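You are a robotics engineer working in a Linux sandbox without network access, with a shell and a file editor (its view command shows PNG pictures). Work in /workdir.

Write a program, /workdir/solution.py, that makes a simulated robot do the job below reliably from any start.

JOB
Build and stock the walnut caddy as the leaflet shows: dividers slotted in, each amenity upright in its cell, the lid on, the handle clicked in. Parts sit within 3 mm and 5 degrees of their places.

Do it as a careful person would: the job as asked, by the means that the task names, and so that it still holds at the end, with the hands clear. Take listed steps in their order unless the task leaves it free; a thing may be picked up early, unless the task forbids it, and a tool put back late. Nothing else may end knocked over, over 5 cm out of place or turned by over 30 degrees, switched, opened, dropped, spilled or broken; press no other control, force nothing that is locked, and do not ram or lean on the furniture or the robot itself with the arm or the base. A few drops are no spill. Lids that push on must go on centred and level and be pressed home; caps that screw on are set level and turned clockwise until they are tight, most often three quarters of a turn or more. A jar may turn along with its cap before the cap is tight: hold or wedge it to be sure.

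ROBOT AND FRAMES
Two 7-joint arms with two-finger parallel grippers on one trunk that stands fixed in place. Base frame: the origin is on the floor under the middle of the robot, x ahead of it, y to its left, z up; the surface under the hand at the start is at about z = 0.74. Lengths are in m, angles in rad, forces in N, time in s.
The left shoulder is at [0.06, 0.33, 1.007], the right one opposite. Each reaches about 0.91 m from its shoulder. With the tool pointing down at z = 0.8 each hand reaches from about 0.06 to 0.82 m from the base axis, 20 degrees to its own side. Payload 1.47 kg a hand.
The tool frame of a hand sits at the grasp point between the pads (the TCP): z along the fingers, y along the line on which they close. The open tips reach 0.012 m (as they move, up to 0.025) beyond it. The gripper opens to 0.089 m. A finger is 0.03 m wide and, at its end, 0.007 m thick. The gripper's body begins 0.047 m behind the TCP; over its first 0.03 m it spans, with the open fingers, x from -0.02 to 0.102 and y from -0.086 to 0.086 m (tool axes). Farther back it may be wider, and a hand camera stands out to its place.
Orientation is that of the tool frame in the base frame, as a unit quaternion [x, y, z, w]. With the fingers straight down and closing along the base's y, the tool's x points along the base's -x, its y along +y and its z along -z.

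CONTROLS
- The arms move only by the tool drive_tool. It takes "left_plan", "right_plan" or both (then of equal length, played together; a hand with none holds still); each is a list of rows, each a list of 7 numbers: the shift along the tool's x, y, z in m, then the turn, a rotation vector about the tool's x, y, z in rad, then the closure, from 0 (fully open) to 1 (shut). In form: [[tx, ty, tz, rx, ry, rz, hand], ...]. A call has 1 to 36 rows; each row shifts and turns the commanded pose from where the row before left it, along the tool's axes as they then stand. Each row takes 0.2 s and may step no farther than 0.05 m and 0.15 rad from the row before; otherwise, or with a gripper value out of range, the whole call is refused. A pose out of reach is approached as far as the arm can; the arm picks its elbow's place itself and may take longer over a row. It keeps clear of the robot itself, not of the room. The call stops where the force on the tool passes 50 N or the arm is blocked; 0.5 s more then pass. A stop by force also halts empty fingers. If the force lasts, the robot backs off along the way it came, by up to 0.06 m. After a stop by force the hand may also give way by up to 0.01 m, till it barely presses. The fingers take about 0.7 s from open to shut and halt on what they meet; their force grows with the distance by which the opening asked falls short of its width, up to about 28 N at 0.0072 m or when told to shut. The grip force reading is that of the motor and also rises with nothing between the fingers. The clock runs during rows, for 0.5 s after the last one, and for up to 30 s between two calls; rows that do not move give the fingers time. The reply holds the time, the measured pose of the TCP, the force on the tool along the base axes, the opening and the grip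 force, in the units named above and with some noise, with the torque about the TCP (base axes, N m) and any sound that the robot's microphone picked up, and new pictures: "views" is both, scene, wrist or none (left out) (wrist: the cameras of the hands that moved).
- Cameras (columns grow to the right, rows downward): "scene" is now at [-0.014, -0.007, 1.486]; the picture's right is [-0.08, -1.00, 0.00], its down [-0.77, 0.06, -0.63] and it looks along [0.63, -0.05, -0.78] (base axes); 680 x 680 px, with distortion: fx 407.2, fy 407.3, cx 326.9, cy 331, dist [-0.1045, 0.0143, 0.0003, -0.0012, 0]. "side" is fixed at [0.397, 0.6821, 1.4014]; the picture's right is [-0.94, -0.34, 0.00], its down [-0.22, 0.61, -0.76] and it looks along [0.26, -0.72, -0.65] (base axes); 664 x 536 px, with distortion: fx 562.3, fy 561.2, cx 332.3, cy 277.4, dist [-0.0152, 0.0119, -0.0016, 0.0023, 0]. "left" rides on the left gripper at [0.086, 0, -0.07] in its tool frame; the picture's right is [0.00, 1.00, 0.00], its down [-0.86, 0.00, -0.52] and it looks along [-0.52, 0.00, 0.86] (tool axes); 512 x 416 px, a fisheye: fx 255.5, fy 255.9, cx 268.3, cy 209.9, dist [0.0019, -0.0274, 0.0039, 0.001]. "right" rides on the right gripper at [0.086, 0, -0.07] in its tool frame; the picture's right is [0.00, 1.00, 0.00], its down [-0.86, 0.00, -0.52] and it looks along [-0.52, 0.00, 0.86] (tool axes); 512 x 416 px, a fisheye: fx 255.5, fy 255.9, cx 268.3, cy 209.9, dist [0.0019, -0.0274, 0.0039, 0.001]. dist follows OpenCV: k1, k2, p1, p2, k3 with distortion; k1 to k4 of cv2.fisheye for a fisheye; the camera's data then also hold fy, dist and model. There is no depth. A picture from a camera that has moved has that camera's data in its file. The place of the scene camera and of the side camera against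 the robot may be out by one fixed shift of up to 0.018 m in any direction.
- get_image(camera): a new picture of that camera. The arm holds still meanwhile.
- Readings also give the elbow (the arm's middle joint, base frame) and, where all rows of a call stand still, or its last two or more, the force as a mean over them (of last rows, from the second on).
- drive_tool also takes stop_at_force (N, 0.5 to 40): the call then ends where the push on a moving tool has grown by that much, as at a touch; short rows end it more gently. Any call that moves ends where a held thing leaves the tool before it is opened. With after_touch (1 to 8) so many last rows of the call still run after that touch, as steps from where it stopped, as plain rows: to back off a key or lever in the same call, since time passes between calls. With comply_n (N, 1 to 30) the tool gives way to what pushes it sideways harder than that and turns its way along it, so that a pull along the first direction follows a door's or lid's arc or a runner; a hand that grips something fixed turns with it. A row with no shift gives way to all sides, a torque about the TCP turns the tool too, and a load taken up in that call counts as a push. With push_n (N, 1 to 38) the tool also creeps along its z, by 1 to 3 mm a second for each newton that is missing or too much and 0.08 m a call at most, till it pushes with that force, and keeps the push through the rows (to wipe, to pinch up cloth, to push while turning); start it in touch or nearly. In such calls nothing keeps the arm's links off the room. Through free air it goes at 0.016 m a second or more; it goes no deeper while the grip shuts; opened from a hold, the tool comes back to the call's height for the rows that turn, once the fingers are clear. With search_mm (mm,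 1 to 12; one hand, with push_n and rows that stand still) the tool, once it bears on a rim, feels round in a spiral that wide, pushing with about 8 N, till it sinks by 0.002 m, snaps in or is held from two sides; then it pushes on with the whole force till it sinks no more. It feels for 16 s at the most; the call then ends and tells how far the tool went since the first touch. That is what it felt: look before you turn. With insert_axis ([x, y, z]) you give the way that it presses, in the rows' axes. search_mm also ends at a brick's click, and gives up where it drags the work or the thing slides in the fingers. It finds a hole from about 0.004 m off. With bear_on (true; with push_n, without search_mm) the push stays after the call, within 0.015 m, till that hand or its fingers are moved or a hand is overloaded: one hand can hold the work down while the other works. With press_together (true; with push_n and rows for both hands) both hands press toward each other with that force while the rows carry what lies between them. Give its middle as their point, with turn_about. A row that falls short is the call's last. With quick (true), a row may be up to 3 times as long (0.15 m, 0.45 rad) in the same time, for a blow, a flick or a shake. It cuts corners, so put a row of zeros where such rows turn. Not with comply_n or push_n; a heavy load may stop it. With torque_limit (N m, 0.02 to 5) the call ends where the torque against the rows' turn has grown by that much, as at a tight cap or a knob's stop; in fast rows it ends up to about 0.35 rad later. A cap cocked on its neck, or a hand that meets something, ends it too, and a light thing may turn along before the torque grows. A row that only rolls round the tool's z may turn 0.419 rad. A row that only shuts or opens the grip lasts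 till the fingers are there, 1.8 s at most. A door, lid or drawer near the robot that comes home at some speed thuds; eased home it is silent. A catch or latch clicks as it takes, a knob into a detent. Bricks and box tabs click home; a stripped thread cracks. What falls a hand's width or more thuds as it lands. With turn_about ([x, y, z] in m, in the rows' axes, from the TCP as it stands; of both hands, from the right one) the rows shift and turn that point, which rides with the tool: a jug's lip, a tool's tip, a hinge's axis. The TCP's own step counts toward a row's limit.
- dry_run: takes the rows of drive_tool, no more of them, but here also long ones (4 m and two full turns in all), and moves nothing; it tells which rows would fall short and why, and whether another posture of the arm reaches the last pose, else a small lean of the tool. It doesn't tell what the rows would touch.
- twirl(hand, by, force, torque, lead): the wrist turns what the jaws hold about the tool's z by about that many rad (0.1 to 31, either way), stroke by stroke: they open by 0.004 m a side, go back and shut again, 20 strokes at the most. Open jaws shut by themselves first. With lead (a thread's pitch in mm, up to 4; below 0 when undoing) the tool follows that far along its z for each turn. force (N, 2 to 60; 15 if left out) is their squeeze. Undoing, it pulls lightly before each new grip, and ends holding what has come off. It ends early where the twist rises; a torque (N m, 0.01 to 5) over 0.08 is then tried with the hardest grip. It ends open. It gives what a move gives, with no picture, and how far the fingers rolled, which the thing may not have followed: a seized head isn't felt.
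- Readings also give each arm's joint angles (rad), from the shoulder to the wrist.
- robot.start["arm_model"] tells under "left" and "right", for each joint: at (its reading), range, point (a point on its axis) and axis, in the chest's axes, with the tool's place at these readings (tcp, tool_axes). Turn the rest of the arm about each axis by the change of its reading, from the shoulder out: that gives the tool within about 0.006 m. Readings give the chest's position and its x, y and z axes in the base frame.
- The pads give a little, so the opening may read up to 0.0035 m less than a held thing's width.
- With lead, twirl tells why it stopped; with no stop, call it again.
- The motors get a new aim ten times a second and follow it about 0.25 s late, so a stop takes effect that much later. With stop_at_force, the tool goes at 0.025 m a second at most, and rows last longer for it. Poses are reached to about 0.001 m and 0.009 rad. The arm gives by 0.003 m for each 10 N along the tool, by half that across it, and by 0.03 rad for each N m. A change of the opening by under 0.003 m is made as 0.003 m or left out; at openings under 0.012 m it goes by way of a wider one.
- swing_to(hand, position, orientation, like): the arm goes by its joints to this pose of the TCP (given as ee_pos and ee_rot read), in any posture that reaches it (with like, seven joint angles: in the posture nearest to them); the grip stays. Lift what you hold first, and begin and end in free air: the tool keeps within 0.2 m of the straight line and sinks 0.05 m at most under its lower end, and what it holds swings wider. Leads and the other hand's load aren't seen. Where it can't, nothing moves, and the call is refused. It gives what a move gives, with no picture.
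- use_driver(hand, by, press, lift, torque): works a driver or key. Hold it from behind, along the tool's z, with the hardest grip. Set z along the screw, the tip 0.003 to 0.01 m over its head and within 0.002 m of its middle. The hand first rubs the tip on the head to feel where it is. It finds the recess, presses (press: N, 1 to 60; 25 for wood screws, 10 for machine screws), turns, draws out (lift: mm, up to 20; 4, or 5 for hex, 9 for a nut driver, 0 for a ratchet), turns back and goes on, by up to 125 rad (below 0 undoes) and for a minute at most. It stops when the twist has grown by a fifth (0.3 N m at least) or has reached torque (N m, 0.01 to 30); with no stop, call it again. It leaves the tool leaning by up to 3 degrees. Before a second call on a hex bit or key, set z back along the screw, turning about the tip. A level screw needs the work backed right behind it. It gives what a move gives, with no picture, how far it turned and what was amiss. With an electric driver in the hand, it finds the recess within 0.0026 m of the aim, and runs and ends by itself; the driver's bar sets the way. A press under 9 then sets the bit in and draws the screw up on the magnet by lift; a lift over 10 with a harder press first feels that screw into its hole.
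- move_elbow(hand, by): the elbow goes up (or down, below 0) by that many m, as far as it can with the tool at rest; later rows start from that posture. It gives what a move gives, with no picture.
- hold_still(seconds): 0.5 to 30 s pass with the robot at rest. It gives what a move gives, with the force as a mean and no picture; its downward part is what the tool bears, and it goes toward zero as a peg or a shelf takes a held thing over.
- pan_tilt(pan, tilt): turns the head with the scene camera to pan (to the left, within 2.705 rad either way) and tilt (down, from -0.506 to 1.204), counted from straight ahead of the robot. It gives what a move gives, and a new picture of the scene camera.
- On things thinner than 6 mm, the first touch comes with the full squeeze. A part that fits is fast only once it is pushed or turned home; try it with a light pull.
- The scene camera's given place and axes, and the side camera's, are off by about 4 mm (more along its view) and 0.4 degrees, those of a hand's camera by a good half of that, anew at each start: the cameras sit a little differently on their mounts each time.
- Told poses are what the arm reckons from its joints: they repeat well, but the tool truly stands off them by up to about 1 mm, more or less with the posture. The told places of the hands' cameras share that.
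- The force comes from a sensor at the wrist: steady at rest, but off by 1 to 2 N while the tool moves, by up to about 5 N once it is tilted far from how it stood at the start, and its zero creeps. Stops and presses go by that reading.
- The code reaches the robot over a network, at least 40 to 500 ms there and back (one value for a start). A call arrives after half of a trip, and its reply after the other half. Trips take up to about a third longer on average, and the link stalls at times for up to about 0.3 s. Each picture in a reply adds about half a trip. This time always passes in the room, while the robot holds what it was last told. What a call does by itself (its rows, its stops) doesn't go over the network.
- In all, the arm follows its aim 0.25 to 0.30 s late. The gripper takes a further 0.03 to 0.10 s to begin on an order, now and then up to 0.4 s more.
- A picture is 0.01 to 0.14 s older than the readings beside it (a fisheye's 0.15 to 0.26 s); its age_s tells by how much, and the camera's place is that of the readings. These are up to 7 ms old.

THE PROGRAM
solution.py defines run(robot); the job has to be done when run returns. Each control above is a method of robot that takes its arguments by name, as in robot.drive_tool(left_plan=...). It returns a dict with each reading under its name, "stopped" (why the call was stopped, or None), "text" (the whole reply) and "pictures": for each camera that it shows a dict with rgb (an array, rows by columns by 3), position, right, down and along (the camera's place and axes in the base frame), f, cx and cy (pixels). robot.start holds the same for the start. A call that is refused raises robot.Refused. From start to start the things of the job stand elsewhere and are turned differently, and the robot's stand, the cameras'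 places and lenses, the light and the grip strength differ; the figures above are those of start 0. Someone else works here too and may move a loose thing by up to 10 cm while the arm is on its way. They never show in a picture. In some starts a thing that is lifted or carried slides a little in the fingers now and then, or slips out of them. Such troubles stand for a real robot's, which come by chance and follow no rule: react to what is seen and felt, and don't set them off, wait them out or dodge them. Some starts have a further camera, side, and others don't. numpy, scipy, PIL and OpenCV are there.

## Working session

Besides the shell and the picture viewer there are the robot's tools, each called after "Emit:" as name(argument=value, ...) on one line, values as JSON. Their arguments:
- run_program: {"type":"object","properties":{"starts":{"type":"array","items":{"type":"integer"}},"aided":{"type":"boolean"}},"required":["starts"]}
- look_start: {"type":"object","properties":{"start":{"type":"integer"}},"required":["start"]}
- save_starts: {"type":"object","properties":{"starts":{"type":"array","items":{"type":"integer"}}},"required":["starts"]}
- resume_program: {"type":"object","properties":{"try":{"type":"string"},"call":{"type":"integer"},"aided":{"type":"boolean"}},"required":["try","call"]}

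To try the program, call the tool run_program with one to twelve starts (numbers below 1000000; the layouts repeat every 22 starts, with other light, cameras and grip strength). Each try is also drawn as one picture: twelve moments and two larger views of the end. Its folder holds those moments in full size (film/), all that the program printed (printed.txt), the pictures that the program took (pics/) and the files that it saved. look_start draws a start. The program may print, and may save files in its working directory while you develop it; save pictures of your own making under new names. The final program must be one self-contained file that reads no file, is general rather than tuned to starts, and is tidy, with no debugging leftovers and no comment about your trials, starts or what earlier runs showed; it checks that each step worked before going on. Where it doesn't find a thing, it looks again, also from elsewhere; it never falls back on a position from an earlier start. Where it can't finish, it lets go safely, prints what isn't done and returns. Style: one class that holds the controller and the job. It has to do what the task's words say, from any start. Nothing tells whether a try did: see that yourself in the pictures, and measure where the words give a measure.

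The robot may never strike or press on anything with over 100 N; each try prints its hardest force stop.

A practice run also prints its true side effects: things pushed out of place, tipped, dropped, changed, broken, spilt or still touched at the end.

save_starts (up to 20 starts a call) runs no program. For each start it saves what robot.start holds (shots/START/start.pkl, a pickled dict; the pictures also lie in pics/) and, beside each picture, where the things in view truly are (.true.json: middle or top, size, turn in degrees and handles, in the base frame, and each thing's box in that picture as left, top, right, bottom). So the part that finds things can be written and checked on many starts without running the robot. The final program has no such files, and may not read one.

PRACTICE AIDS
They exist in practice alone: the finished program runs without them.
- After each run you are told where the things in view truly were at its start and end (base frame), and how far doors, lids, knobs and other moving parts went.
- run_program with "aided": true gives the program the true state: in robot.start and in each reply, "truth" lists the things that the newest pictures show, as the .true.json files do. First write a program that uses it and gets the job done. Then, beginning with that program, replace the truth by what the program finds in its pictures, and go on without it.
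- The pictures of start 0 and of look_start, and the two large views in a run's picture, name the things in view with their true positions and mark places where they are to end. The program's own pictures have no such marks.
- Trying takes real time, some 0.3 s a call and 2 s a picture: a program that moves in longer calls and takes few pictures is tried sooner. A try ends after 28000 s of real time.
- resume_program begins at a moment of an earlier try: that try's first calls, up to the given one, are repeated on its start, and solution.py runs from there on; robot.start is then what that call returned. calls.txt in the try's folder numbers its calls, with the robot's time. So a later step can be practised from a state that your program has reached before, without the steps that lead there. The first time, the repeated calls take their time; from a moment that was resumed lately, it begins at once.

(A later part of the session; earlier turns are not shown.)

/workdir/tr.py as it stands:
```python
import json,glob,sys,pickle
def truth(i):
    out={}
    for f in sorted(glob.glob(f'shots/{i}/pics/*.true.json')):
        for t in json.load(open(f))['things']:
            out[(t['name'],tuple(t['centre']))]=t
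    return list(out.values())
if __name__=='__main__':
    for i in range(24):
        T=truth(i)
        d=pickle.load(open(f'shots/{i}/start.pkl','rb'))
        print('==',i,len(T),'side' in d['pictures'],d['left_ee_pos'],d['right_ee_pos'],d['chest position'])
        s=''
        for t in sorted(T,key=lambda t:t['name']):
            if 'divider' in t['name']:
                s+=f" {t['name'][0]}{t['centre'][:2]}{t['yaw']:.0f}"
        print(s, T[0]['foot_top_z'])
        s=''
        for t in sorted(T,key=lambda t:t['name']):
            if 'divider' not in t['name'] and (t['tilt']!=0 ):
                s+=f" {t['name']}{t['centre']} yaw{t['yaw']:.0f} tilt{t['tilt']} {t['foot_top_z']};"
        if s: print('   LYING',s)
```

```bash
cd /workdir && cat src/65_carry.py src/70_job.py
```

```text
    # ------------------------------------------------------------ picking and putting down

    def grasp(self, plan, goal):
        """Takes the open fingers to a hold and shuts them. Tells whether they have the thing."""
        thing, hand, hold = plan.thing, plan.hand, plan.hold
        if self.feel_to(hand, backed(goal, 0.03), 6):
            self.feel_to(hand, backed(goal, -4 * MM * hold.rough), 3 if hold.rough else 6, (3 if hold.rough else 5) * MM)
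        if np.linalg.norm((self.tool_pose(hand) - goal)[:3, 3]) < 6 * MM:
            self.set_gap(hand, hold.width - CARTON_SQUEEZE if thing.shape.kind == "carton" else 0)
            log("   grip", self.gap(hand), self.reading[hand + "_finger_force"], self.force(hand), (self.tool_pose(hand) - goal)[:3, 3] / MM)
            squeezed = hold.rough and plan.purpose == "aside"
            if self.holds(hand) and (squeezed or abs(self.gap(hand) - hold.width) < 5 * MM):
                miss = (invert(self.tool_pose(hand)) @ goal)[:3, 3]
                thing.hand, thing.width = hand, max(hold.width, self.gap(hand))
                thing.grip = shifted(invert(hold.tool), miss * [1, 0, 1])
                return True
            self.set_gap(hand, plan.gap)
        self.drive(hand, [plan.path[0]], step=0.015)
        return False

    def pick(self, plan):
        """Takes hold of a thing after a last look at it. Tells whether the hand has it."""
        thing, before = plan.thing, plan.thing.pose
        if not self.enter(plan.hand, plan.path, plan.gap):
            return False
        view = self.look(plan.hand)
        if not self.track(thing, [view]) or not self.review(view):
            return False
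        goal = thing.pose @ invert(before) @ plan.source.tool
        if np.linalg.norm((goal - plan.source.tool)[:3, 3]) > 5 * MM:
            return False
        if not self.grasp(plan, goal):
            self.lose(thing)
        return thing.sure

    def hand_over(self, relay):
        """Holds a thing up for the other hand to take. Gives that hand's plan, or None if it hasn't got it."""
        thing, giver, before = relay.thing, relay.hand, relay.target.frame
        plan = self.carry(thing, before) and self.plan(thing, [self.goal(thing)], "home", hands=[other_hand(giver)])
        if not plan or not self.enter(plan.hand, plan.path, plan.gap):
            return None
        log(" relay", pd(plan))
        before, thing.grip = thing.pose, self.sight_load(thing, [self.look(plan.hand)])
        thing.pose = self.tool_pose(giver) @ thing.grip
        if not self.grasp(plan, thing.pose @ invert(before) @ plan.source.tool):
            return None
        self.set_gap(giver, relay.gap)
        self.drive(giver, [backed(self.aim[giver], 0.08)], step=0.015)
        self.park(giver)
        return plan

    def carry(self, thing, goal):
        """Takes a held thing up and over to just above a pose."""
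        hand, end = thing.hand, goal @ invert(thing.grip)
        way = self.route(self.aim[hand], end, self.gap(hand), self.solids(hand), apply(thing.grip, thing.shape.cloud))
        return (way is not None and self.drive(hand, way[1:2], step=0.012)
                and self.drive(hand, way[2:3], step=0.025, angle=0.1))

    def sight_load(self, thing, views):
        """How a held thing sits between the pads in these views, where it may have slid or turned."""
        self.screen_for(thing, views)
        here = self.tool_pose(thing.hand)
        axes, start = here[:3, :3], here @ thing.grip
        slack = [3 * MM, 0.8 * MM * len(views), 3 * MM, 0.01, 0.05, 0.01]
        if thing is self.handle:
            slack = [3 * MM] * 3 + [0.04, 0.02, 0.01]
        slid = climb(views, thing, start, 3 * MM, 4 * DEG, axes.T[::2], axes.T[1:2])[0]
        fits = [fit_edges(views, thing.shape, frame, slack, axes)[:2] for frame in (start, slid)]
        scores = [merit(views, thing, *fit) for fit in fits]
        frame = fits[int(scores[1] > scores[0] + 0.08)][0]
        change = invert(here) @ frame @ invert(thing.grip)
        log("   load", views[0].hand, len(views), "shift", ((apply(invert(here) @ frame, thing.shape.middle) - apply(thing.grip, thing.shape.middle)) / MM).round(1),
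            "turn", (turn_between(np.eye(4), change) / DEG).round(1), np.round(scores, 2))
        return invert(here) @ frame

    def side_views(self, thing):
        """Pictures of a held thing from two sides, taken by the other hand."""
        hand = other_hand(thing.hand)
        point, side = apply(thing.pose, [0, 0, 0.01]), side_of(self.arms[hand])
        return [view for yaws in ([20, 30, 10, 45], [65, 55, 75, 85])
                for view in self.look_at(hand, point, -side * np.array(yaws) * DEG, lean=0.4)]

    def check_grip(self, thing, view, closely):
        """Corrects how a thing sits in the hand, where that has changed or has to be known exactly."""
        if not closely:
            offset, angle = misfit(thing.shape, self.sight_load(thing, [view]), thing.grip)
            closely = offset > 3 * MM or angle > 4 * DEG
        views = self.aligned(self.side_views(thing)) if closely else []
        if views:
            thing.grip = self.sight_load(thing, views)

    def height_over(self, thing, target):
        return (apply(thing.pose, thing.shape.middle) - apply(target, thing.shape.middle))[2]

    def tool_for(self, thing, target, height):
        return shifted(target, Z * height) @ invert(thing.grip)

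    def feel_in(self, thing, target, depth, spacing=0.0):
        """Lowers a held thing into an opening this deep; where it meets the rim, it tries round about."""
        hand = thing.hand
        around = [turn(Z * a * DEG) @ X * spacing for a in (0, 180, 60, 240, 120, 300)] if spacing else []
        for offset in [0 * X, *around]:
            trial = shifted(target, offset)
            if self.drive(hand, [self.tool_for(thing, trial, depth + 5 * MM)], step=0.012):
                self.feel_to(hand, self.tool_for(thing, trial, -3 * MM), 4, 2 * MM if spacing else 3 * MM)
            if not thing.hand:
                return False
            log("   in", (offset / MM).round(1), ((thing.pose - target)[:3, 3] / MM).round(1))
            if self.height_over(thing, target) < 0.4 * depth:
                return True
        return False

    def press(self, hand, forces):
        """Pushes straight down ever harder, yielding sideways, until something snaps. Then it relaxes."""
        snaps, rest, axes = self.snaps, self.force(hand), self.aim[hand][:3, :3]
        for force in forces:
            aside = (self.force(hand) - rest) * [1, 1, 0] * 0.15 * MM
            rows = [[*(aside @ axes), 0, 0, 0]] + [[0] * 6] * 8
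            if not self.play(hand, rows, push_n=force, insert_axis=(-axes[2]).tolist()) or self.snaps > snaps:
                break
        self.feel_to(hand, shifted(self.aim[hand], Z * 0.012), 2, MM)

    def press_lid(self, target):
        """Presses the lid home and draws it, with the jar, to the middle of their cell."""
        hand = self.lid.hand
        for force in (5, 12, 22, 35):
            self.feel_to(hand, shifted(self.aim[hand], -Z * 0.012), force, MM)
            if not self.lid.hand or self.height_over(self.lid, target) < 1.5 * MM:
                break
        if not self.lid.hand or self.height_over(self.lid, target) > 2.5 * MM:
            return False
        middle = at_height(self.goal(self.lid), self.lid.pose[2, 3])
        self.feel_to(hand, shifted(self.tool_pose(hand), (middle - self.lid.pose)[:3, 3]), 5, MM)
        return bool(self.lid.hand)

    def click_handle(self, target, snaps):
        """Pushes the handle down its sockets. Tells whether it is home and stands a light pull."""
        hand = self.handle.hand
        if self.snaps == snaps:
            self.press(hand, (10, 18, 26, 32, 38, 38))
        fast = not self.feel_to(hand, shifted(self.aim[hand], Z * 5 * MM), 3, MM) and self.handle.hand
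        log("   click", self.snaps - snaps, fast, self.height_over(self.handle, target))
        return bool(fast) and (self.snaps > snaps or self.height_over(self.handle, target) < 2 * MM)

    def slot_in(self, thing, target):
        """Dips one end of a divider into its groove, then the other, and pushes it down."""
        hand, half = thing.hand, thing.shape.half[0]
        slope = 4.5 * MM / half
        for across, way in ((0, 1), (0, -1), (1, 1), (-1, -1), (1, -1), (-1, 1)):
            trial = target @ pose((-1.3 * MM * way, across * MM, 0), turn(Y * slope * way))
            clear = self.drive(hand, [self.tool_for(thing, trial, 0.039)], step=0.01, angle=0.03)
            rest = self.torque(hand)
            if clear and self.feel_to(hand, self.tool_for(thing, trial, 0.030), 3, MM):
                self.feel_to(hand, shifted(self.aim[hand], target[:3, 0] * way * 2.6 * MM), 2, 0.5 * MM)
                corner = apply(self.aim[hand] @ thing.grip, X * half * way)
                level = shifted(turned(self.aim[hand], -target[:3, 1] * slope * way, corner), -Z * MM)
                for aside in (0, 1, 2, -1, -2):
                    swung = turned(level, Z * aside * 0.6 * MM / half, corner)
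                    if not thing.hand or not self.feel_to(hand, swung, 5, MM if aside == 0 else 0.25 * MM):
                        break
                    tipping = way * (self.torque(hand) - rest) @ target[:3, 1]
                    log("   tipping", aside, round(tipping, 2))
                    if tipping < 0.12:
                        self.feel_to(hand, shifted(swung, -Z * 0.028), 12, 2 * MM)
                        break
            if not thing.hand:
                return False
            log("   slot", across, way, ((thing.pose - target)[:3, 3] / MM).round(1))
            if self.height_over(thing, target) < 0.02:
                return self.height_over(thing, target) < 2.5 * MM
        return False

    def seat(self, thing, target):
        """Brings a held thing down to its place in the way that its kind needs. Tells whether it got there."""
        if thing.shape.kind == "divider":
            return self.slot_in(thing, target)
        if thing is self.handle:
            snaps = self.snaps
            return self.feel_in(thing, target, RIM - HANDLE_SEAT, 1.8 * MM) and self.click_handle(target, snaps)
        if thing is self.lid:
            return self.feel_in(thing, target, 7 * MM, 1.3 * MM) and self.press_lid(target)
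        return self.feel_in(thing, target, RIM - FLOOR)

    def deliver(self, plan):
        """Takes a held thing to the plan's end. Tells whether it rests there."""
        thing, target = plan.thing, plan.target.frame
        for attempt in range(3):
            if not thing.hand or not self.carry(thing, target):
                return False
            if plan.hold.rough:
                return self.feel_in(thing, target, 0.03)
            view, tray = self.look(plan.hand), self.tray.pose
            if plan.purpose == "home" and not self.follow_tray(view):
                return False
            target = self.tray.pose @ invert(tray) @ target
            self.check_grip(thing, view, attempt > 0 or is_long(thing.shape))
            if self.seat(thing, target) if plan.purpose == "home" else self.feel_in(thing, target, 0.02):
                return True
        return False

    def set_down(self, thing, frame):
        """Takes a held thing back to where it came from, or else lowers it until it rests."""
        if self.carry(thing, frame) and self.feel_in(thing, frame, 0.012, MM):
            return
        if thing.hand:
            self.feel_to(thing.hand, shifted(self.aim[thing.hand], -Z * 0.25), 4, 4 * MM)

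    def let_go(self, hand):
        """Opens the fingers a little and draws them up clear of what they held."""
        thing = self.load(hand)
        if thing:
            if self.tool_pose(hand)[2, 3] > self.aim[hand][2, 3] + MM:
                self.drive(hand, [at_height(self.aim[hand], self.tool_pose(hand)[2, 3])])
            thing.hand = None
            self.set_gap(hand, max(thing.width + SNUG - 2 * MM, 0.014))
        self.drive(hand, [hover(self.arms[hand], self.aim[hand])], step=0.015)

    def transfer(self, plan):
        """Carries out a plan and looks where the thing then stands."""
        thing = plan.thing
        log(" plan", thing.name, plan.purpose, pd(plan))
        if not self.pick(plan):
            return
        refuge = self.tool_pose(plan.hand) @ thing.grip
        if plan.purpose == "relay" and (onward := self.hand_over(plan)):
            plan, refuge = onward, next(iter(self.free_poses(thing, 0)), refuge)
        delivered = plan.purpose != "relay" and self.deliver(plan)
        if not delivered and thing.hand:
            self.set_down(thing, refuge)
        self.let_go(plan.hand)
        if not delivered or not thing.sure or plan.hold.rough:
            self.lose(thing)
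            return
        thing.pose = shifted(thing.pose, -Z * self.height_over(thing, plan.target.frame))
        if plan.purpose == "home" and thing is self.handle:
            thing.pose = self.goal(thing)
            return
        view = self.look(plan.hand)
        if plan.purpose == "home":
            self.follow_tray(view)
        self.track(thing, [view])

    # ------------------------------------------------------------ the job

    def goal(self, thing):
        return self.tray.pose @ thing.place

    def is_home(self, thing):
        """Whether a thing is at its place. Heights are felt, so the pictures' count for little."""
        goal = self.goal(thing)
        frame = shifted(thing.pose, Z * 0.6 * (goal - thing.pose)[2, 3]) if tilt_of(thing.pose) < 1 else thing.pose
        offset, angle = misfit(thing.shape, frame, goal)
        log("   misfit", thing.name, round(offset / MM, 1), round(angle / DEG, 1))
        return thing.sure and offset < np.interp(thing.tries, [2, 6], [2, 2.7]) * MM and angle < 3.5 * DEG

    def lid_is_on(self):
        return self.lid.pose is not None and \
            misfit(self.lid.shape, self.lid.pose, self.jar.pose @ pose(Z * LID_SEAT))[0] < 0.015

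    def in_the_way(self, thing, reach):
        """Loose things this near to where a thing is or belongs, the nearest first."""
        clouds = apply(thing.pose, thing.shape.cloud), apply(self.goal(thing), thing.shape.cloud)
        gaps = [(min(clearance(cloud, placed(other.shape.solids, other.pose), enough=reach) for cloud in clouds), k)
                for k, other in enumerate(self.steps) if other is not thing and other.sure and not other.done]
        return [self.steps[k] for gap, k in sorted(gaps) if gap < reach]

    def next_transfer(self, thing):
        """A transfer that brings a thing to its place, or nearer to that; None if there is none."""
        if thing is self.jar and self.lid_is_on():
            self.lid.done = False
            return self.plan_detour(self.lid)
        goal = self.jar.pose @ pose(Z * LID_SEAT) if thing is self.lid else self.goal(thing)
        blocking = [other for other in self.in_the_way(thing, 2 * MM)
                    if clearance(apply(goal, thing.shape.cloud), placed(other.shape.solids, other.pose)) < 2 * MM]
        plan = None if blocking else self.plan(thing, [goal], "home")
        if not plan and not blocking and thing.shape.relays:
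            plan = self.plan_relay(thing)
        movable = blocking or [thing] + self.in_the_way(thing, 0.06)
        return plan or next(filter(None, map(self.plan_detour, movable)), None)

    def inspect(self):
        """Looks over the stocked tray from all round and notes what is off its place."""
        centre, views = self.tray.pose[:3, 3] + Z * 0.05, []
        for hand in HANDS:
            side = side_of(self.arms[hand])
            for yaws in ([0, 15, -15], [80, 65, 95]):
                views += self.look_at(hand, centre, side * np.array(yaws) * DEG, lean=0.3)
        if not any([self.follow_tray(view) for view in views]):
            return
        self.aligned(views)
        for thing in self.amenities + [self.lid]:
            if thing.done and not (thing is self.jar and self.lid.done):
                thing.done = self.track(thing, views) and self.is_home(thing)

    def complete_steps(self, things):
        """Brings these things to their places in their order, from wherever they are or get to."""
        while todo := [thing for thing in things if not thing.done]:
            thing = todo[0]
            if thing.tries >= TRIES:
                raise RuntimeError(f"the {thing.name} won't go to its place")
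            if not self.tray.sure:
                self.locate_tray()
            for other in self.steps:
                if not other.sure and (other is thing or other.tries < 2):
                    self.locate(other)
            if not thing.sure:
                raise RuntimeError(f"the {thing.name} is not to be found")
            thing.done = self.is_home(thing)
            if thing.done:
                if thing is self.lid:
                    self.jar.pose = thing.pose @ pose(-Z * LID_SEAT)
                self.mark(thing.name)
                continue
            thing.tries += 1
            plan = self.next_transfer(thing)
            if plan:
                self.transfer(plan)
            else:
                log(" NO PLAN", thing.name)
                self.lose(thing)

    def build(self):
        """Stocks the tray, lids the jar and clicks the handle in, with an inspection after each."""
        for things in (self.steps[:-2], self.steps[:-1], self.steps):
            while not all(thing.done for thing in things):
                self.complete_steps(things)
                self.inspect()
```

```bash
cd /workdir && cat src/55_look.py; cat t.py; cat plantest.py
```

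```text
    # ------------------------------------------------------------ looking

    def look(self, hand):
        reply = self.robot.get_image(camera=hand)
        self.reading.update(reply)
        view = make_view(hand, reply["pictures"][hand], self.tool_pose(hand), self.gap(hand))
        view.frame = view.told @ pose(self.mount[hand][:3], turn(self.mount[hand][3:]))
        if hand in self.table_colour:
            classify(view, self.table_colour[hand])
        return view

    def look_from(self, hand, poses, enough=99):
        """Pictures from those of the poses that the hand can get to."""
        views = []
        for goal in poses:
            if len(views) < enough and overreach(self.arms[hand], goal) < -0.015 \
                    and self.room([goal], OPEN, self.solids(hand)) > 0.025 and self.enter(hand, [goal], OPEN):
                views.append(self.look(hand))
        return views

    def look_at(self, hand, point, yaws, lean=0.25):
        """One picture of a point, taken along the first of these bearings that the hand can."""
        poses = [aimed(point, yaw, lean + extra, distance) for distance in (0.2, 0.26, 0.33)
                 for extra in (0, 0.3) for yaw in yaws]
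        return self.look_from(hand, poses, 1)

    def survey(self, hand):
        """Pictures of this hand's half of the table from high up."""
        arm = self.arms[hand]
        spots = ((0.40, 0.42), (0.66, 0.36), (0.62, 0.12), (0.38, 0.08))
        views = self.look_from(hand, [overhead(arm, x, y * side_of(arm)) for x, y in spots])
        if hand not in self.table_colour:
            self.table_colour[hand] = table_tone(views, TABLE_HEIGHT)
            for view in views:
                classify(view, self.table_colour[hand])
        return views

    def screen_for(self, thing, views):
        for view in views:
            screen(view, self.solids(view.hand, thing, False)[len(self.tops):])

    def find_tray(self, views):
        self.screen_for(self.tray, views)
        for x, y, yaw in likely_spots(views, self.tray, self.tray.shape.half[:2], [0.58, 0, TABLE_HEIGHT + 0.035])[:2]:
            frame = pose((x, y, TABLE_HEIGHT + MAT), turn(Z * yaw))
            frame, score = climb(views, self.tray, frame, 4 * MM, 2 * DEG)
            if score > 0.3:
                self.tray.pose, self.tray.sure = frame, True
                return
        raise RuntimeError("the tray is not to be seen")

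    def calibrate(self, hand, views):
        """Looks at the tray from all round to learn how the camera sits on this hand."""
        arm, centre = self.arms[hand], self.tray.pose[:3, 3]
        side, poses = side_of(arm), []
        outward = azimuth(arm, centre)
        for yaw, lean, height in ((0.5, 0.45, 0.18), (0.5, 0, 0.17), (1.6, 0, 0.14), (2.2, -0.3, 0.19),
                                  (3.0, 0, 0.17), (3.7, 0, 0.14), (4.7, 0, 0.17)):
            goal = tool(centre + Z * height, outward + side * yaw, lean)
            goal = shifted(goal, -goal[:3, 2] * [0.1, 0.1, 0] - goal[:3, 0] * [0.02, 0.02, 0])
            while overreach(arm, goal) > -0.025:
                goal = shifted(goal, turn(Z * outward) @ X * -0.01)
            poses.append(goal)
        views = views + self.look_from(hand, poses)
        self.screen_for(self.tray, views)
        slack = [0.01, 0.01, 2 * MM, 1e-5, 1e-5, 0.05]
        frame, support, self.mount[hand] = fit_edges(
            views, self.tray.shape, self.tray.pose, slack, reaches=(9, 7, 6, 5, 4, 3, 2, 1.5, 1.5),
            mount=self.mount[hand])
        if support < 0.6:
            raise RuntimeError(f"the {hand} camera does not agree with the tray's outline")
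        self.tray.pose = frame
        return views

    def furnish(self):
        self.station = self.tray.pose
        self.tops, self.fixtures = (placed(solids, self.station) for solids in workbench())
        self.leaflet.pose, self.leaflet.sure = self.station @ pose((0.24, -0.005, -MAT)), True

    def fit_leaflet(self, views):
        """Fits the leaflet to the edges of its tint, in which its printed lines hardly show."""
        self.screen_for(self.leaflet, views)
        frame, _ = climb(views, self.leaflet, self.leaflet.pose, 5 * MM, DEG)
        tints = [Record(**{**vars(view), "image": tones(view.image) * np.float32([200, 200, 0])}) for view in views]
        slack = [0.01, 0.01, 1e-5, 1e-5, 1e-5, 0.03]
        frame, support, _ = fit_edges(tints, self.leaflet.shape, frame, slack, reaches=(9, 7, 5, 4, 3, 2))
        log("leaflet", apply(invert(self.station), frame[:3, 3]), desc(frame), support)
        if support > 0.3:
            self.leaflet.pose = frame

    def get_bearings(self):
        self.park("left")
        views = {hand: self.survey(hand) for hand in ("right", "left")}
        self.find_tray(views["left"] + views["right"])
        self.furnish()
        for hand in HANDS:
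            views[hand] = self.calibrate(hand, views[hand])
        self.furnish()
        self.fit_leaflet(views["left"] + views["right"])
        return views["left"] + views["right"]

    # ------------------------------------------------------------ finding things

    def levels(self, thing, x, y, floor):
        """Heights near this floor of what a loose thing may rest on near here."""
        mat = self.tops[1]
        beyond = (np.abs(apply(invert(mat.frame), [x, y, 0])) - mat.half)[:2].max()
        found = [self.station[2, 3]] * bool(beyond < 0.03) + [self.station[2, 3] - MAT] * bool(beyond > -0.03)
        for solid in self.solids("left", thing, False)[len(self.tops):]:
            top = solid.frame[2, 3] + np.abs(solid.frame[2, :3]) @ solid.half
            if distance(np.array([[x, y, top]]), solid)[0] < thing.shape.half.max() \
                    and all(abs(top - level) > 6 * MM for level in found):
                found.append(top)
        return [level for level in found if abs(level - self.station[2, 3] - floor) < 0.022]

    def trials(self, thing, views, floors, tilts):
        """Rough poses of a thing at these tilts and near these floors, the likeliest first."""
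        shape, found = thing.shape, []
        reach = 0.012 if is_long(shape) else 0.02
        for floor, group in product(floors, [[tilt] for tilt in tilts] if is_long(shape) else [tilts]):
            height, half = section(shape, group[0])
            centre = self.station[:3, 3] + [0.03, 0, floor + height]
            for x, y, yaw in likely_spots(views, thing, half, centre):
                near = best_views(views, np.array([x, y, centre[2]]))
                offsets = lattice(x + spread(reach, reach / 3), y + spread(reach, reach / 3),
                                  self.levels(thing, x, y, floor))
                for frame in [f for tilt in group for f in resting_poses(shape, tilt, yaw) if len(offsets)]:
                    scores = agreement(near, thing, shifted(frame, offsets.mean(0)), offsets - offsets.mean(0), 60)
                    found.append((scores.max(), shifted(frame, offsets[scores.argmax()])))
        found.sort(key=lambda trial: -trial[0])
        return [frame for score, frame in found[:5] if score > 0.7 * found[0][0] > 0]

    def is_possible(self, thing, frame):
        """Whether a thing could be here, given the other things."""
        shape, others = thing.shape, self.solids("left", thing, False)
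        return misfit(shape, frame, self.goal(thing))[0] < 0.012 or (
            clearance(apply(frame, shape.cloud), others) > -4.5 * MM
            and clearance(apply(frame, [shape.core]), others) > MM)

    def find(self, thing, views, guess=None):
        """Searches for a thing, first as it mostly rests. Gives its likeliest pose and that pose's merit."""
        self.screen_for(thing, views)
        shape, best = thing.shape, (guess, 0)
        usual = shape.tilts[:1 if is_long(shape) else 2]
        for floors, tilts in (((0,), usual), ((0, 0.03, 0.065), shape.tilts)):
            trials = self.trials(thing, views, floors, tilts) + ([] if guess is None else [guess])
            trials = [(best_views(views, apply(frame, shape.core)), thing, frame) for frame in trials]
            fits = [refine(*trial) for trial in trials]
            if max([score for _, score in fits], default=0) < 1.15:
                fits += [refine_freely(*trial) for trial in trials[:2 * len(floors)]]
            best = max([best] + [fit for fit in fits if self.is_possible(thing, fit[0])], key=lambda fit: fit[1])
            log("   find", thing.name, len(views), desc(best[0]), round(best[1], 2))
            if best[1] > 1.05:
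                break
        return best

    def close_views(self, thing, frame):
        """Pictures of a pose from three sides, other ones at each try."""
        point = at_height(frame @ pose(thing.shape.core), TABLE_HEIGHT + 0.035)[:3, 3]
        hand = HANDS[bool(point[1] < 0)]
        outward, side = azimuth(self.arms[hand], point), side_of(self.arms[hand])
        return [view for yaws in ([0.4, 0.7], [1.3, 1.1, 0.9], [2.4, 2.1, 1.8, 5.3, 5.6])
                for view in self.look_at(hand, point, outward + side * (np.array(yaws) + thing.tries % 3 * 0.2))]

    def orient(self, thing, views):
        """Tells a thing's top from its bottom by its marks, with a look at them if these views lack it."""
        shape = thing.shape
        frame = right_way_up(views, shape, thing.pose)
        normals = [trial[:3, :3] @ shape.marks.normals[0] for trial in (thing.pose, upended(shape, thing.pose))]
        for normal, hand in product(sorted(normals, key=lambda n: 0.3 * n[0] - n[2]), HANDS):
            if frame is None and normal[2] > -0.5:
                point = apply(thing.pose, shape.middle) + normal * (0 if is_long(shape) else shape.half[2])
                lean = np.clip(np.arccos(min(1.0, normal[2])), 0.2, 0.95) - 0.4
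                views = self.look_at(hand, point, heading(-normal) + np.array([0, 0.4, -0.4]), lean)
                self.screen_for(thing, views)
                frame = right_way_up(views, shape, thing.pose)
        if frame is not None:
            thing.pose = frame

    def locate(self, thing):
        """Looks for a thing from near where it may be, and over the whole table in between."""
        guess = thing.pose
        for enough in (FOUND, FOUND, LIKELY):
            views = [] if guess is None else self.close_views(thing, guess)
            if views:
                frame, score = self.find(thing, views, guess)
                if score > (CONFIRMED if misfit(thing.shape, frame, self.goal(thing))[0] < 6 * MM else enough):
                    sunk = min(0.0, clearance(apply(frame, thing.shape.cloud), self.tops))
                    thing.pose, thing.sure = shifted(frame, -Z * sunk), True
                    if thing.shape.marks:
                        self.orient(thing, views)
                    for view in views:
                        self.review(view)
                    return
            guess, _ = self.find(thing, views + self.survey("left") + self.survey("right"), guess)
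        thing.tries += 1

    def take_stock(self, views):
        """Finds every loose thing, the strongly coloured ones first."""
        for thing in sorted(self.steps, key=lambda t: (t.shape.solids[0].colour in PALE, not is_long(t.shape))):
            thing.pose, score = self.find(thing, views)
            thing.sure = score > FOUND
            if thing.sure and is_long(thing.shape):
                self.fixtures += placed(holder(thing.shape), thing.pose)
        for thing in self.steps:
            if thing.sure and thing.shape.marks and tilt_of(thing.pose) > 20 * DEG:
                self.lose(thing)
        for group in (self.dividers[:2], self.dividers[2:]):
            found = [thing for thing in group if thing.sure]
            poses = sorted((thing.pose for thing in found), key=lambda f: np.linalg.norm((f - self.station)[:3, 3]))
            for thing, frame in zip(found, poses):
                thing.pose = frame

    def track(self, thing, views):
        """Corrects a thing's pose by these views. Tells whether it is about where it was."""
        self.screen_for(thing, views)
        near, far = settle(views, thing, thing.pose), refine(views, thing, thing.pose)
        frame, score = far if far[1] > near[1] + 0.05 else near
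        log("   track", thing.name, desc(frame), round(score, 2), "moved", ((frame - thing.pose)[:3, 3] / MM).round(1))
        if score < CONFIRMED:
            self.lose(thing)
            return False
        marked = thing.shape.marks and not is_long(thing.shape)
        seen = right_way_up(views, thing.shape, frame) if marked else None
        thing.pose = frame if seen is None else seen
        return True

    def review(self, view):
        """Gives up the loose things that this picture should show and doesn't. Tells whether all are there."""
        missing = False
        for thing in self.steps:
            if thing.sure and not thing.done and not thing.hand and not is_long(thing.shape) \
                    and np.linalg.norm((thing.pose - view.frame)[:3, 3]) < 0.35:
                self.screen_for(thing, [view])
                points = silhouette(thing.shape, thing.pose, view.frame[:3, 3], 120)[0][0]
                offsets = lattice(*[spread(4 * MM, 4 * MM)] * 2, [0])
                if unblocked(view, points, project(view, points)).mean() > 0.7 \
                        and agreement([view], thing, thing.pose, offsets).max() < 0.1:
                    log("   missing", thing.name, agreement([view], thing, thing.pose, offsets).max())
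                    self.lose(thing)
                    missing = True
        return not missing

    def sight_tray(self, view):
        """The tray's pose as one picture shows it, or None."""
        self.screen_for(self.tray, [view])
        slack = [3 * MM, 3 * MM, 0.5 * MM, 1e-5, 1e-5, 0.02]
        frame, support, _ = fit_edges([view], self.tray.shape, self.tray.pose, slack)
        log("   tray", view.hand, desc(frame), round(support, 2))
        return frame if support > 0.5 else None

    def aligned(self, views):
        """Shifts each view's camera so that the tray is seen where it is taken to be."""
        for view in views:
            seen = self.sight_tray(view)
            if seen is not None:
                view.frame = self.tray.pose @ invert(seen) @ view.frame
        return views

    def move_tray(self, frame):
        change = frame @ invert(self.tray.pose)
        for thing in self.things:
            if thing.done and not thing.hand:
                thing.pose = change @ thing.pose
        self.tray.pose = frame

    def follow_tray(self, view):
        """Takes the tray, with all that is in it, to be where this picture shows it."""
        frame = self.sight_tray(view)
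        self.tray.sure = frame is not None
        if self.tray.sure:
            self.move_tray(frame)
        return self.tray.sure

    def locate_tray(self):
        """Searches round about for a tray that isn't where it was."""
        views = self.survey("left") + self.survey("right")
        for view in views:
            screen(view, [])
        start = at_height(self.tray.pose, self.station[2, 3])
        offsets = lattice(*[spread(0.105, 0.007)] * 2, [0])
        trials = [turned(start, Z * a * DEG, start[:3, 3]) for a in spread(30, 6)]
        scores = np.array([agreement(views, self.tray, trial, offsets) for trial in trials])
        trial, offset = np.unravel_index(scores.argmax(), scores.shape)
        self.move_tray(climb(views, self.tray, shifted(trials[trial], offsets[offset]), 3 * MM, 2 * DEG)[0])
        self.screen_for(self.tray, views)
        slack = [0.01, 0.01, MM, 1e-5, 1e-5, 0.05]
        frame, support, _ = fit_edges(views, self.tray.shape, self.tray.pose, slack, reaches=(7, 5, 4, 3, 2, 1.5))
        log("   locate tray", desc(frame), support)
        if support < 0.4:
            raise RuntimeError("the tray is not to be seen")
        self.move_tray(frame)
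        self.tray.sure = True
from plantest import *
def put(j,t,tilt,yaw,x,y,z):
    t.pose=shifted(resting(t.shape,tilt*DEG,yaw*DEG),j.station[:3,3]+[x,y,z]); t.tries=0
for i in map(int,sys.argv[1:]):
    j=scene(i); print('== layout',i,j.station[:3,3])
    t=j.dividers[0]
    for a in ((90,90,-0.2,0,-0.012),(-90,90,-0.2,0,-0.012),(129,90,0.106,-0.02,0),(180,90,-0.2,0,-0.012),(90,85,0.02,0,0.04),(-90,20,0,0.16,0.04)):
        put(j,t,*a); print(a,end=''); chain(j,t)
    for x in j.steps[:-2]: x.pose=j.goal(x); x.done=True
    t=j.amenities[8]; t.done=False
    for a in ((180,0,-0.052,0.078,0.01),(180,0,-0.2,0,-0.012)):
        put(j,t,*a); print(a,end=''); chain(j,t)
    t.pose=j.goal(t); t.done=True
    t=j.lid
    for a in ((55,0,-0.15,0.1,-0.012),(128,0,-0.15,0.1,-0.012),(128,200,-0.15,0.1,-0.012),(180,0,-0.15,0.1,-0.012)):
        put(j,t,*a); print(a,end=''); chain(j,t)
    t.pose=j.goal(t); t.done=True
    t=j.handle
    for a in ((88,90,-0.25,0,-0.012),(-88,90,0.02,0.26,0.0),(88,90,0.05,0.26,0.0),(55,90,0.05,0.05,0.0)):
        put(j,t,*a); print(a,end=''); chain(j,t)
from dev import *
from tr import truth
import dev
dev.log=lambda *a:None
def scene(i,flip=False):
    j=fresh(i); T=truth(i)
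    ld=min([t for t in T if t['name']=='long divider'],key=lambda t:t['centre'][0])['centre']; j.tray.pose=pose([ld[0]-0.122,ld[1]+0.02,0.752]); j.furnish(); j.tray.sure=True
    for t in sorted(T,key=lambda t:t['centre'][0]+t['centre'][1]):
        th=next(x for x in j.things if x.pose is None and t['name'].startswith(x.name)); F=true_pose(t,th.shape)
        if t['tilt']>45:
            c=np.array(t['centre'])
            if flip: F=turned(F,Z*np.pi,c)
            F=shifted(F,Z*(0.74-apply(F,th.shape.cloud)[:,2].min()))
        th.pose=F
    j.handle.pose=pose(j.tray.pose[:3,3]+[0.197,0.18,0.008],turn(Z*np.pi/2))
    j.lid.pose=pose([j.tray.pose[0,3]-0.163,j.tray.pose[1,3]+0.22,0.74]); j.jar.pose=pose([j.tray.pose[0,3]-0.15,j.tray.pose[1,3]-0.195,0.74])
    for t in j.things: t.sure=True
    for t in j.dividers+[j.handle]: j.fixtures+=placed(holder(t.shape),t.pose)
    return j
def chain(j,t,verbose=True):
    s='';t0=time.time(); ok=False
    for k in range(5):
        t.tries+=1
        p=j.next_transfer(t)
        if p is None:
            s+=' NONE'; t.tries+=3; continue
        s+=' | %s%s '%(p.purpose,'' if p.thing is t else ':'+p.thing.name)+pd(p); p.thing.pose=p.target.frame
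        if p.purpose=='relay':
            g=p.hand; rd=dict(j.reading); T=p.target.tool
            e=j.entry(g,p.path,p.gap); q=e.postures[:1]
            for goal in along(e.way+p.path[1:-1],0.05,0.2): q,_=inverse(j.arms[g],q,goal,6)
            j.reading.update({g+'_ee_pos':T[:3,3],g+'_ee_rot':Rotation.from_matrix(T[:3,:3]).as_quat(),g+'_joint angles':q[0],g+'_finger_gap':p.hold.width}); t.hand=g
            p=j.plan(t,[j.goal(t)],'home',hands=[other_hand(g)]); j.reading=rd; t.hand=None
            s+=' >> '+pd(p); ok=p is not None; break
        if p.hold.rough and t.shape.kind=='divider': t.pose=shifted(resting(t.shape,np.pi/2,np.pi/2),apply(t.pose,t.shape.core)*[1,1,0]+Z*0.74)
        if p.purpose=='home': ok=True; break
    if verbose or not ok or k: print('  %-14s %.1fs %s'%(t.name,time.time()-t0,'' if ok else 'FAIL'),s)
    return ok
if __name__=='__main__':
  for i in map(int,sys.argv[1:]):
   for flip in (0,1):
    j=scene(i,flip); print('== layout',i,flip)
    for t in j.steps:
        if not flip or tilt_of(t.pose)>1: chain(j,t,False)
        t.pose=j.goal(t); t.done=True
```

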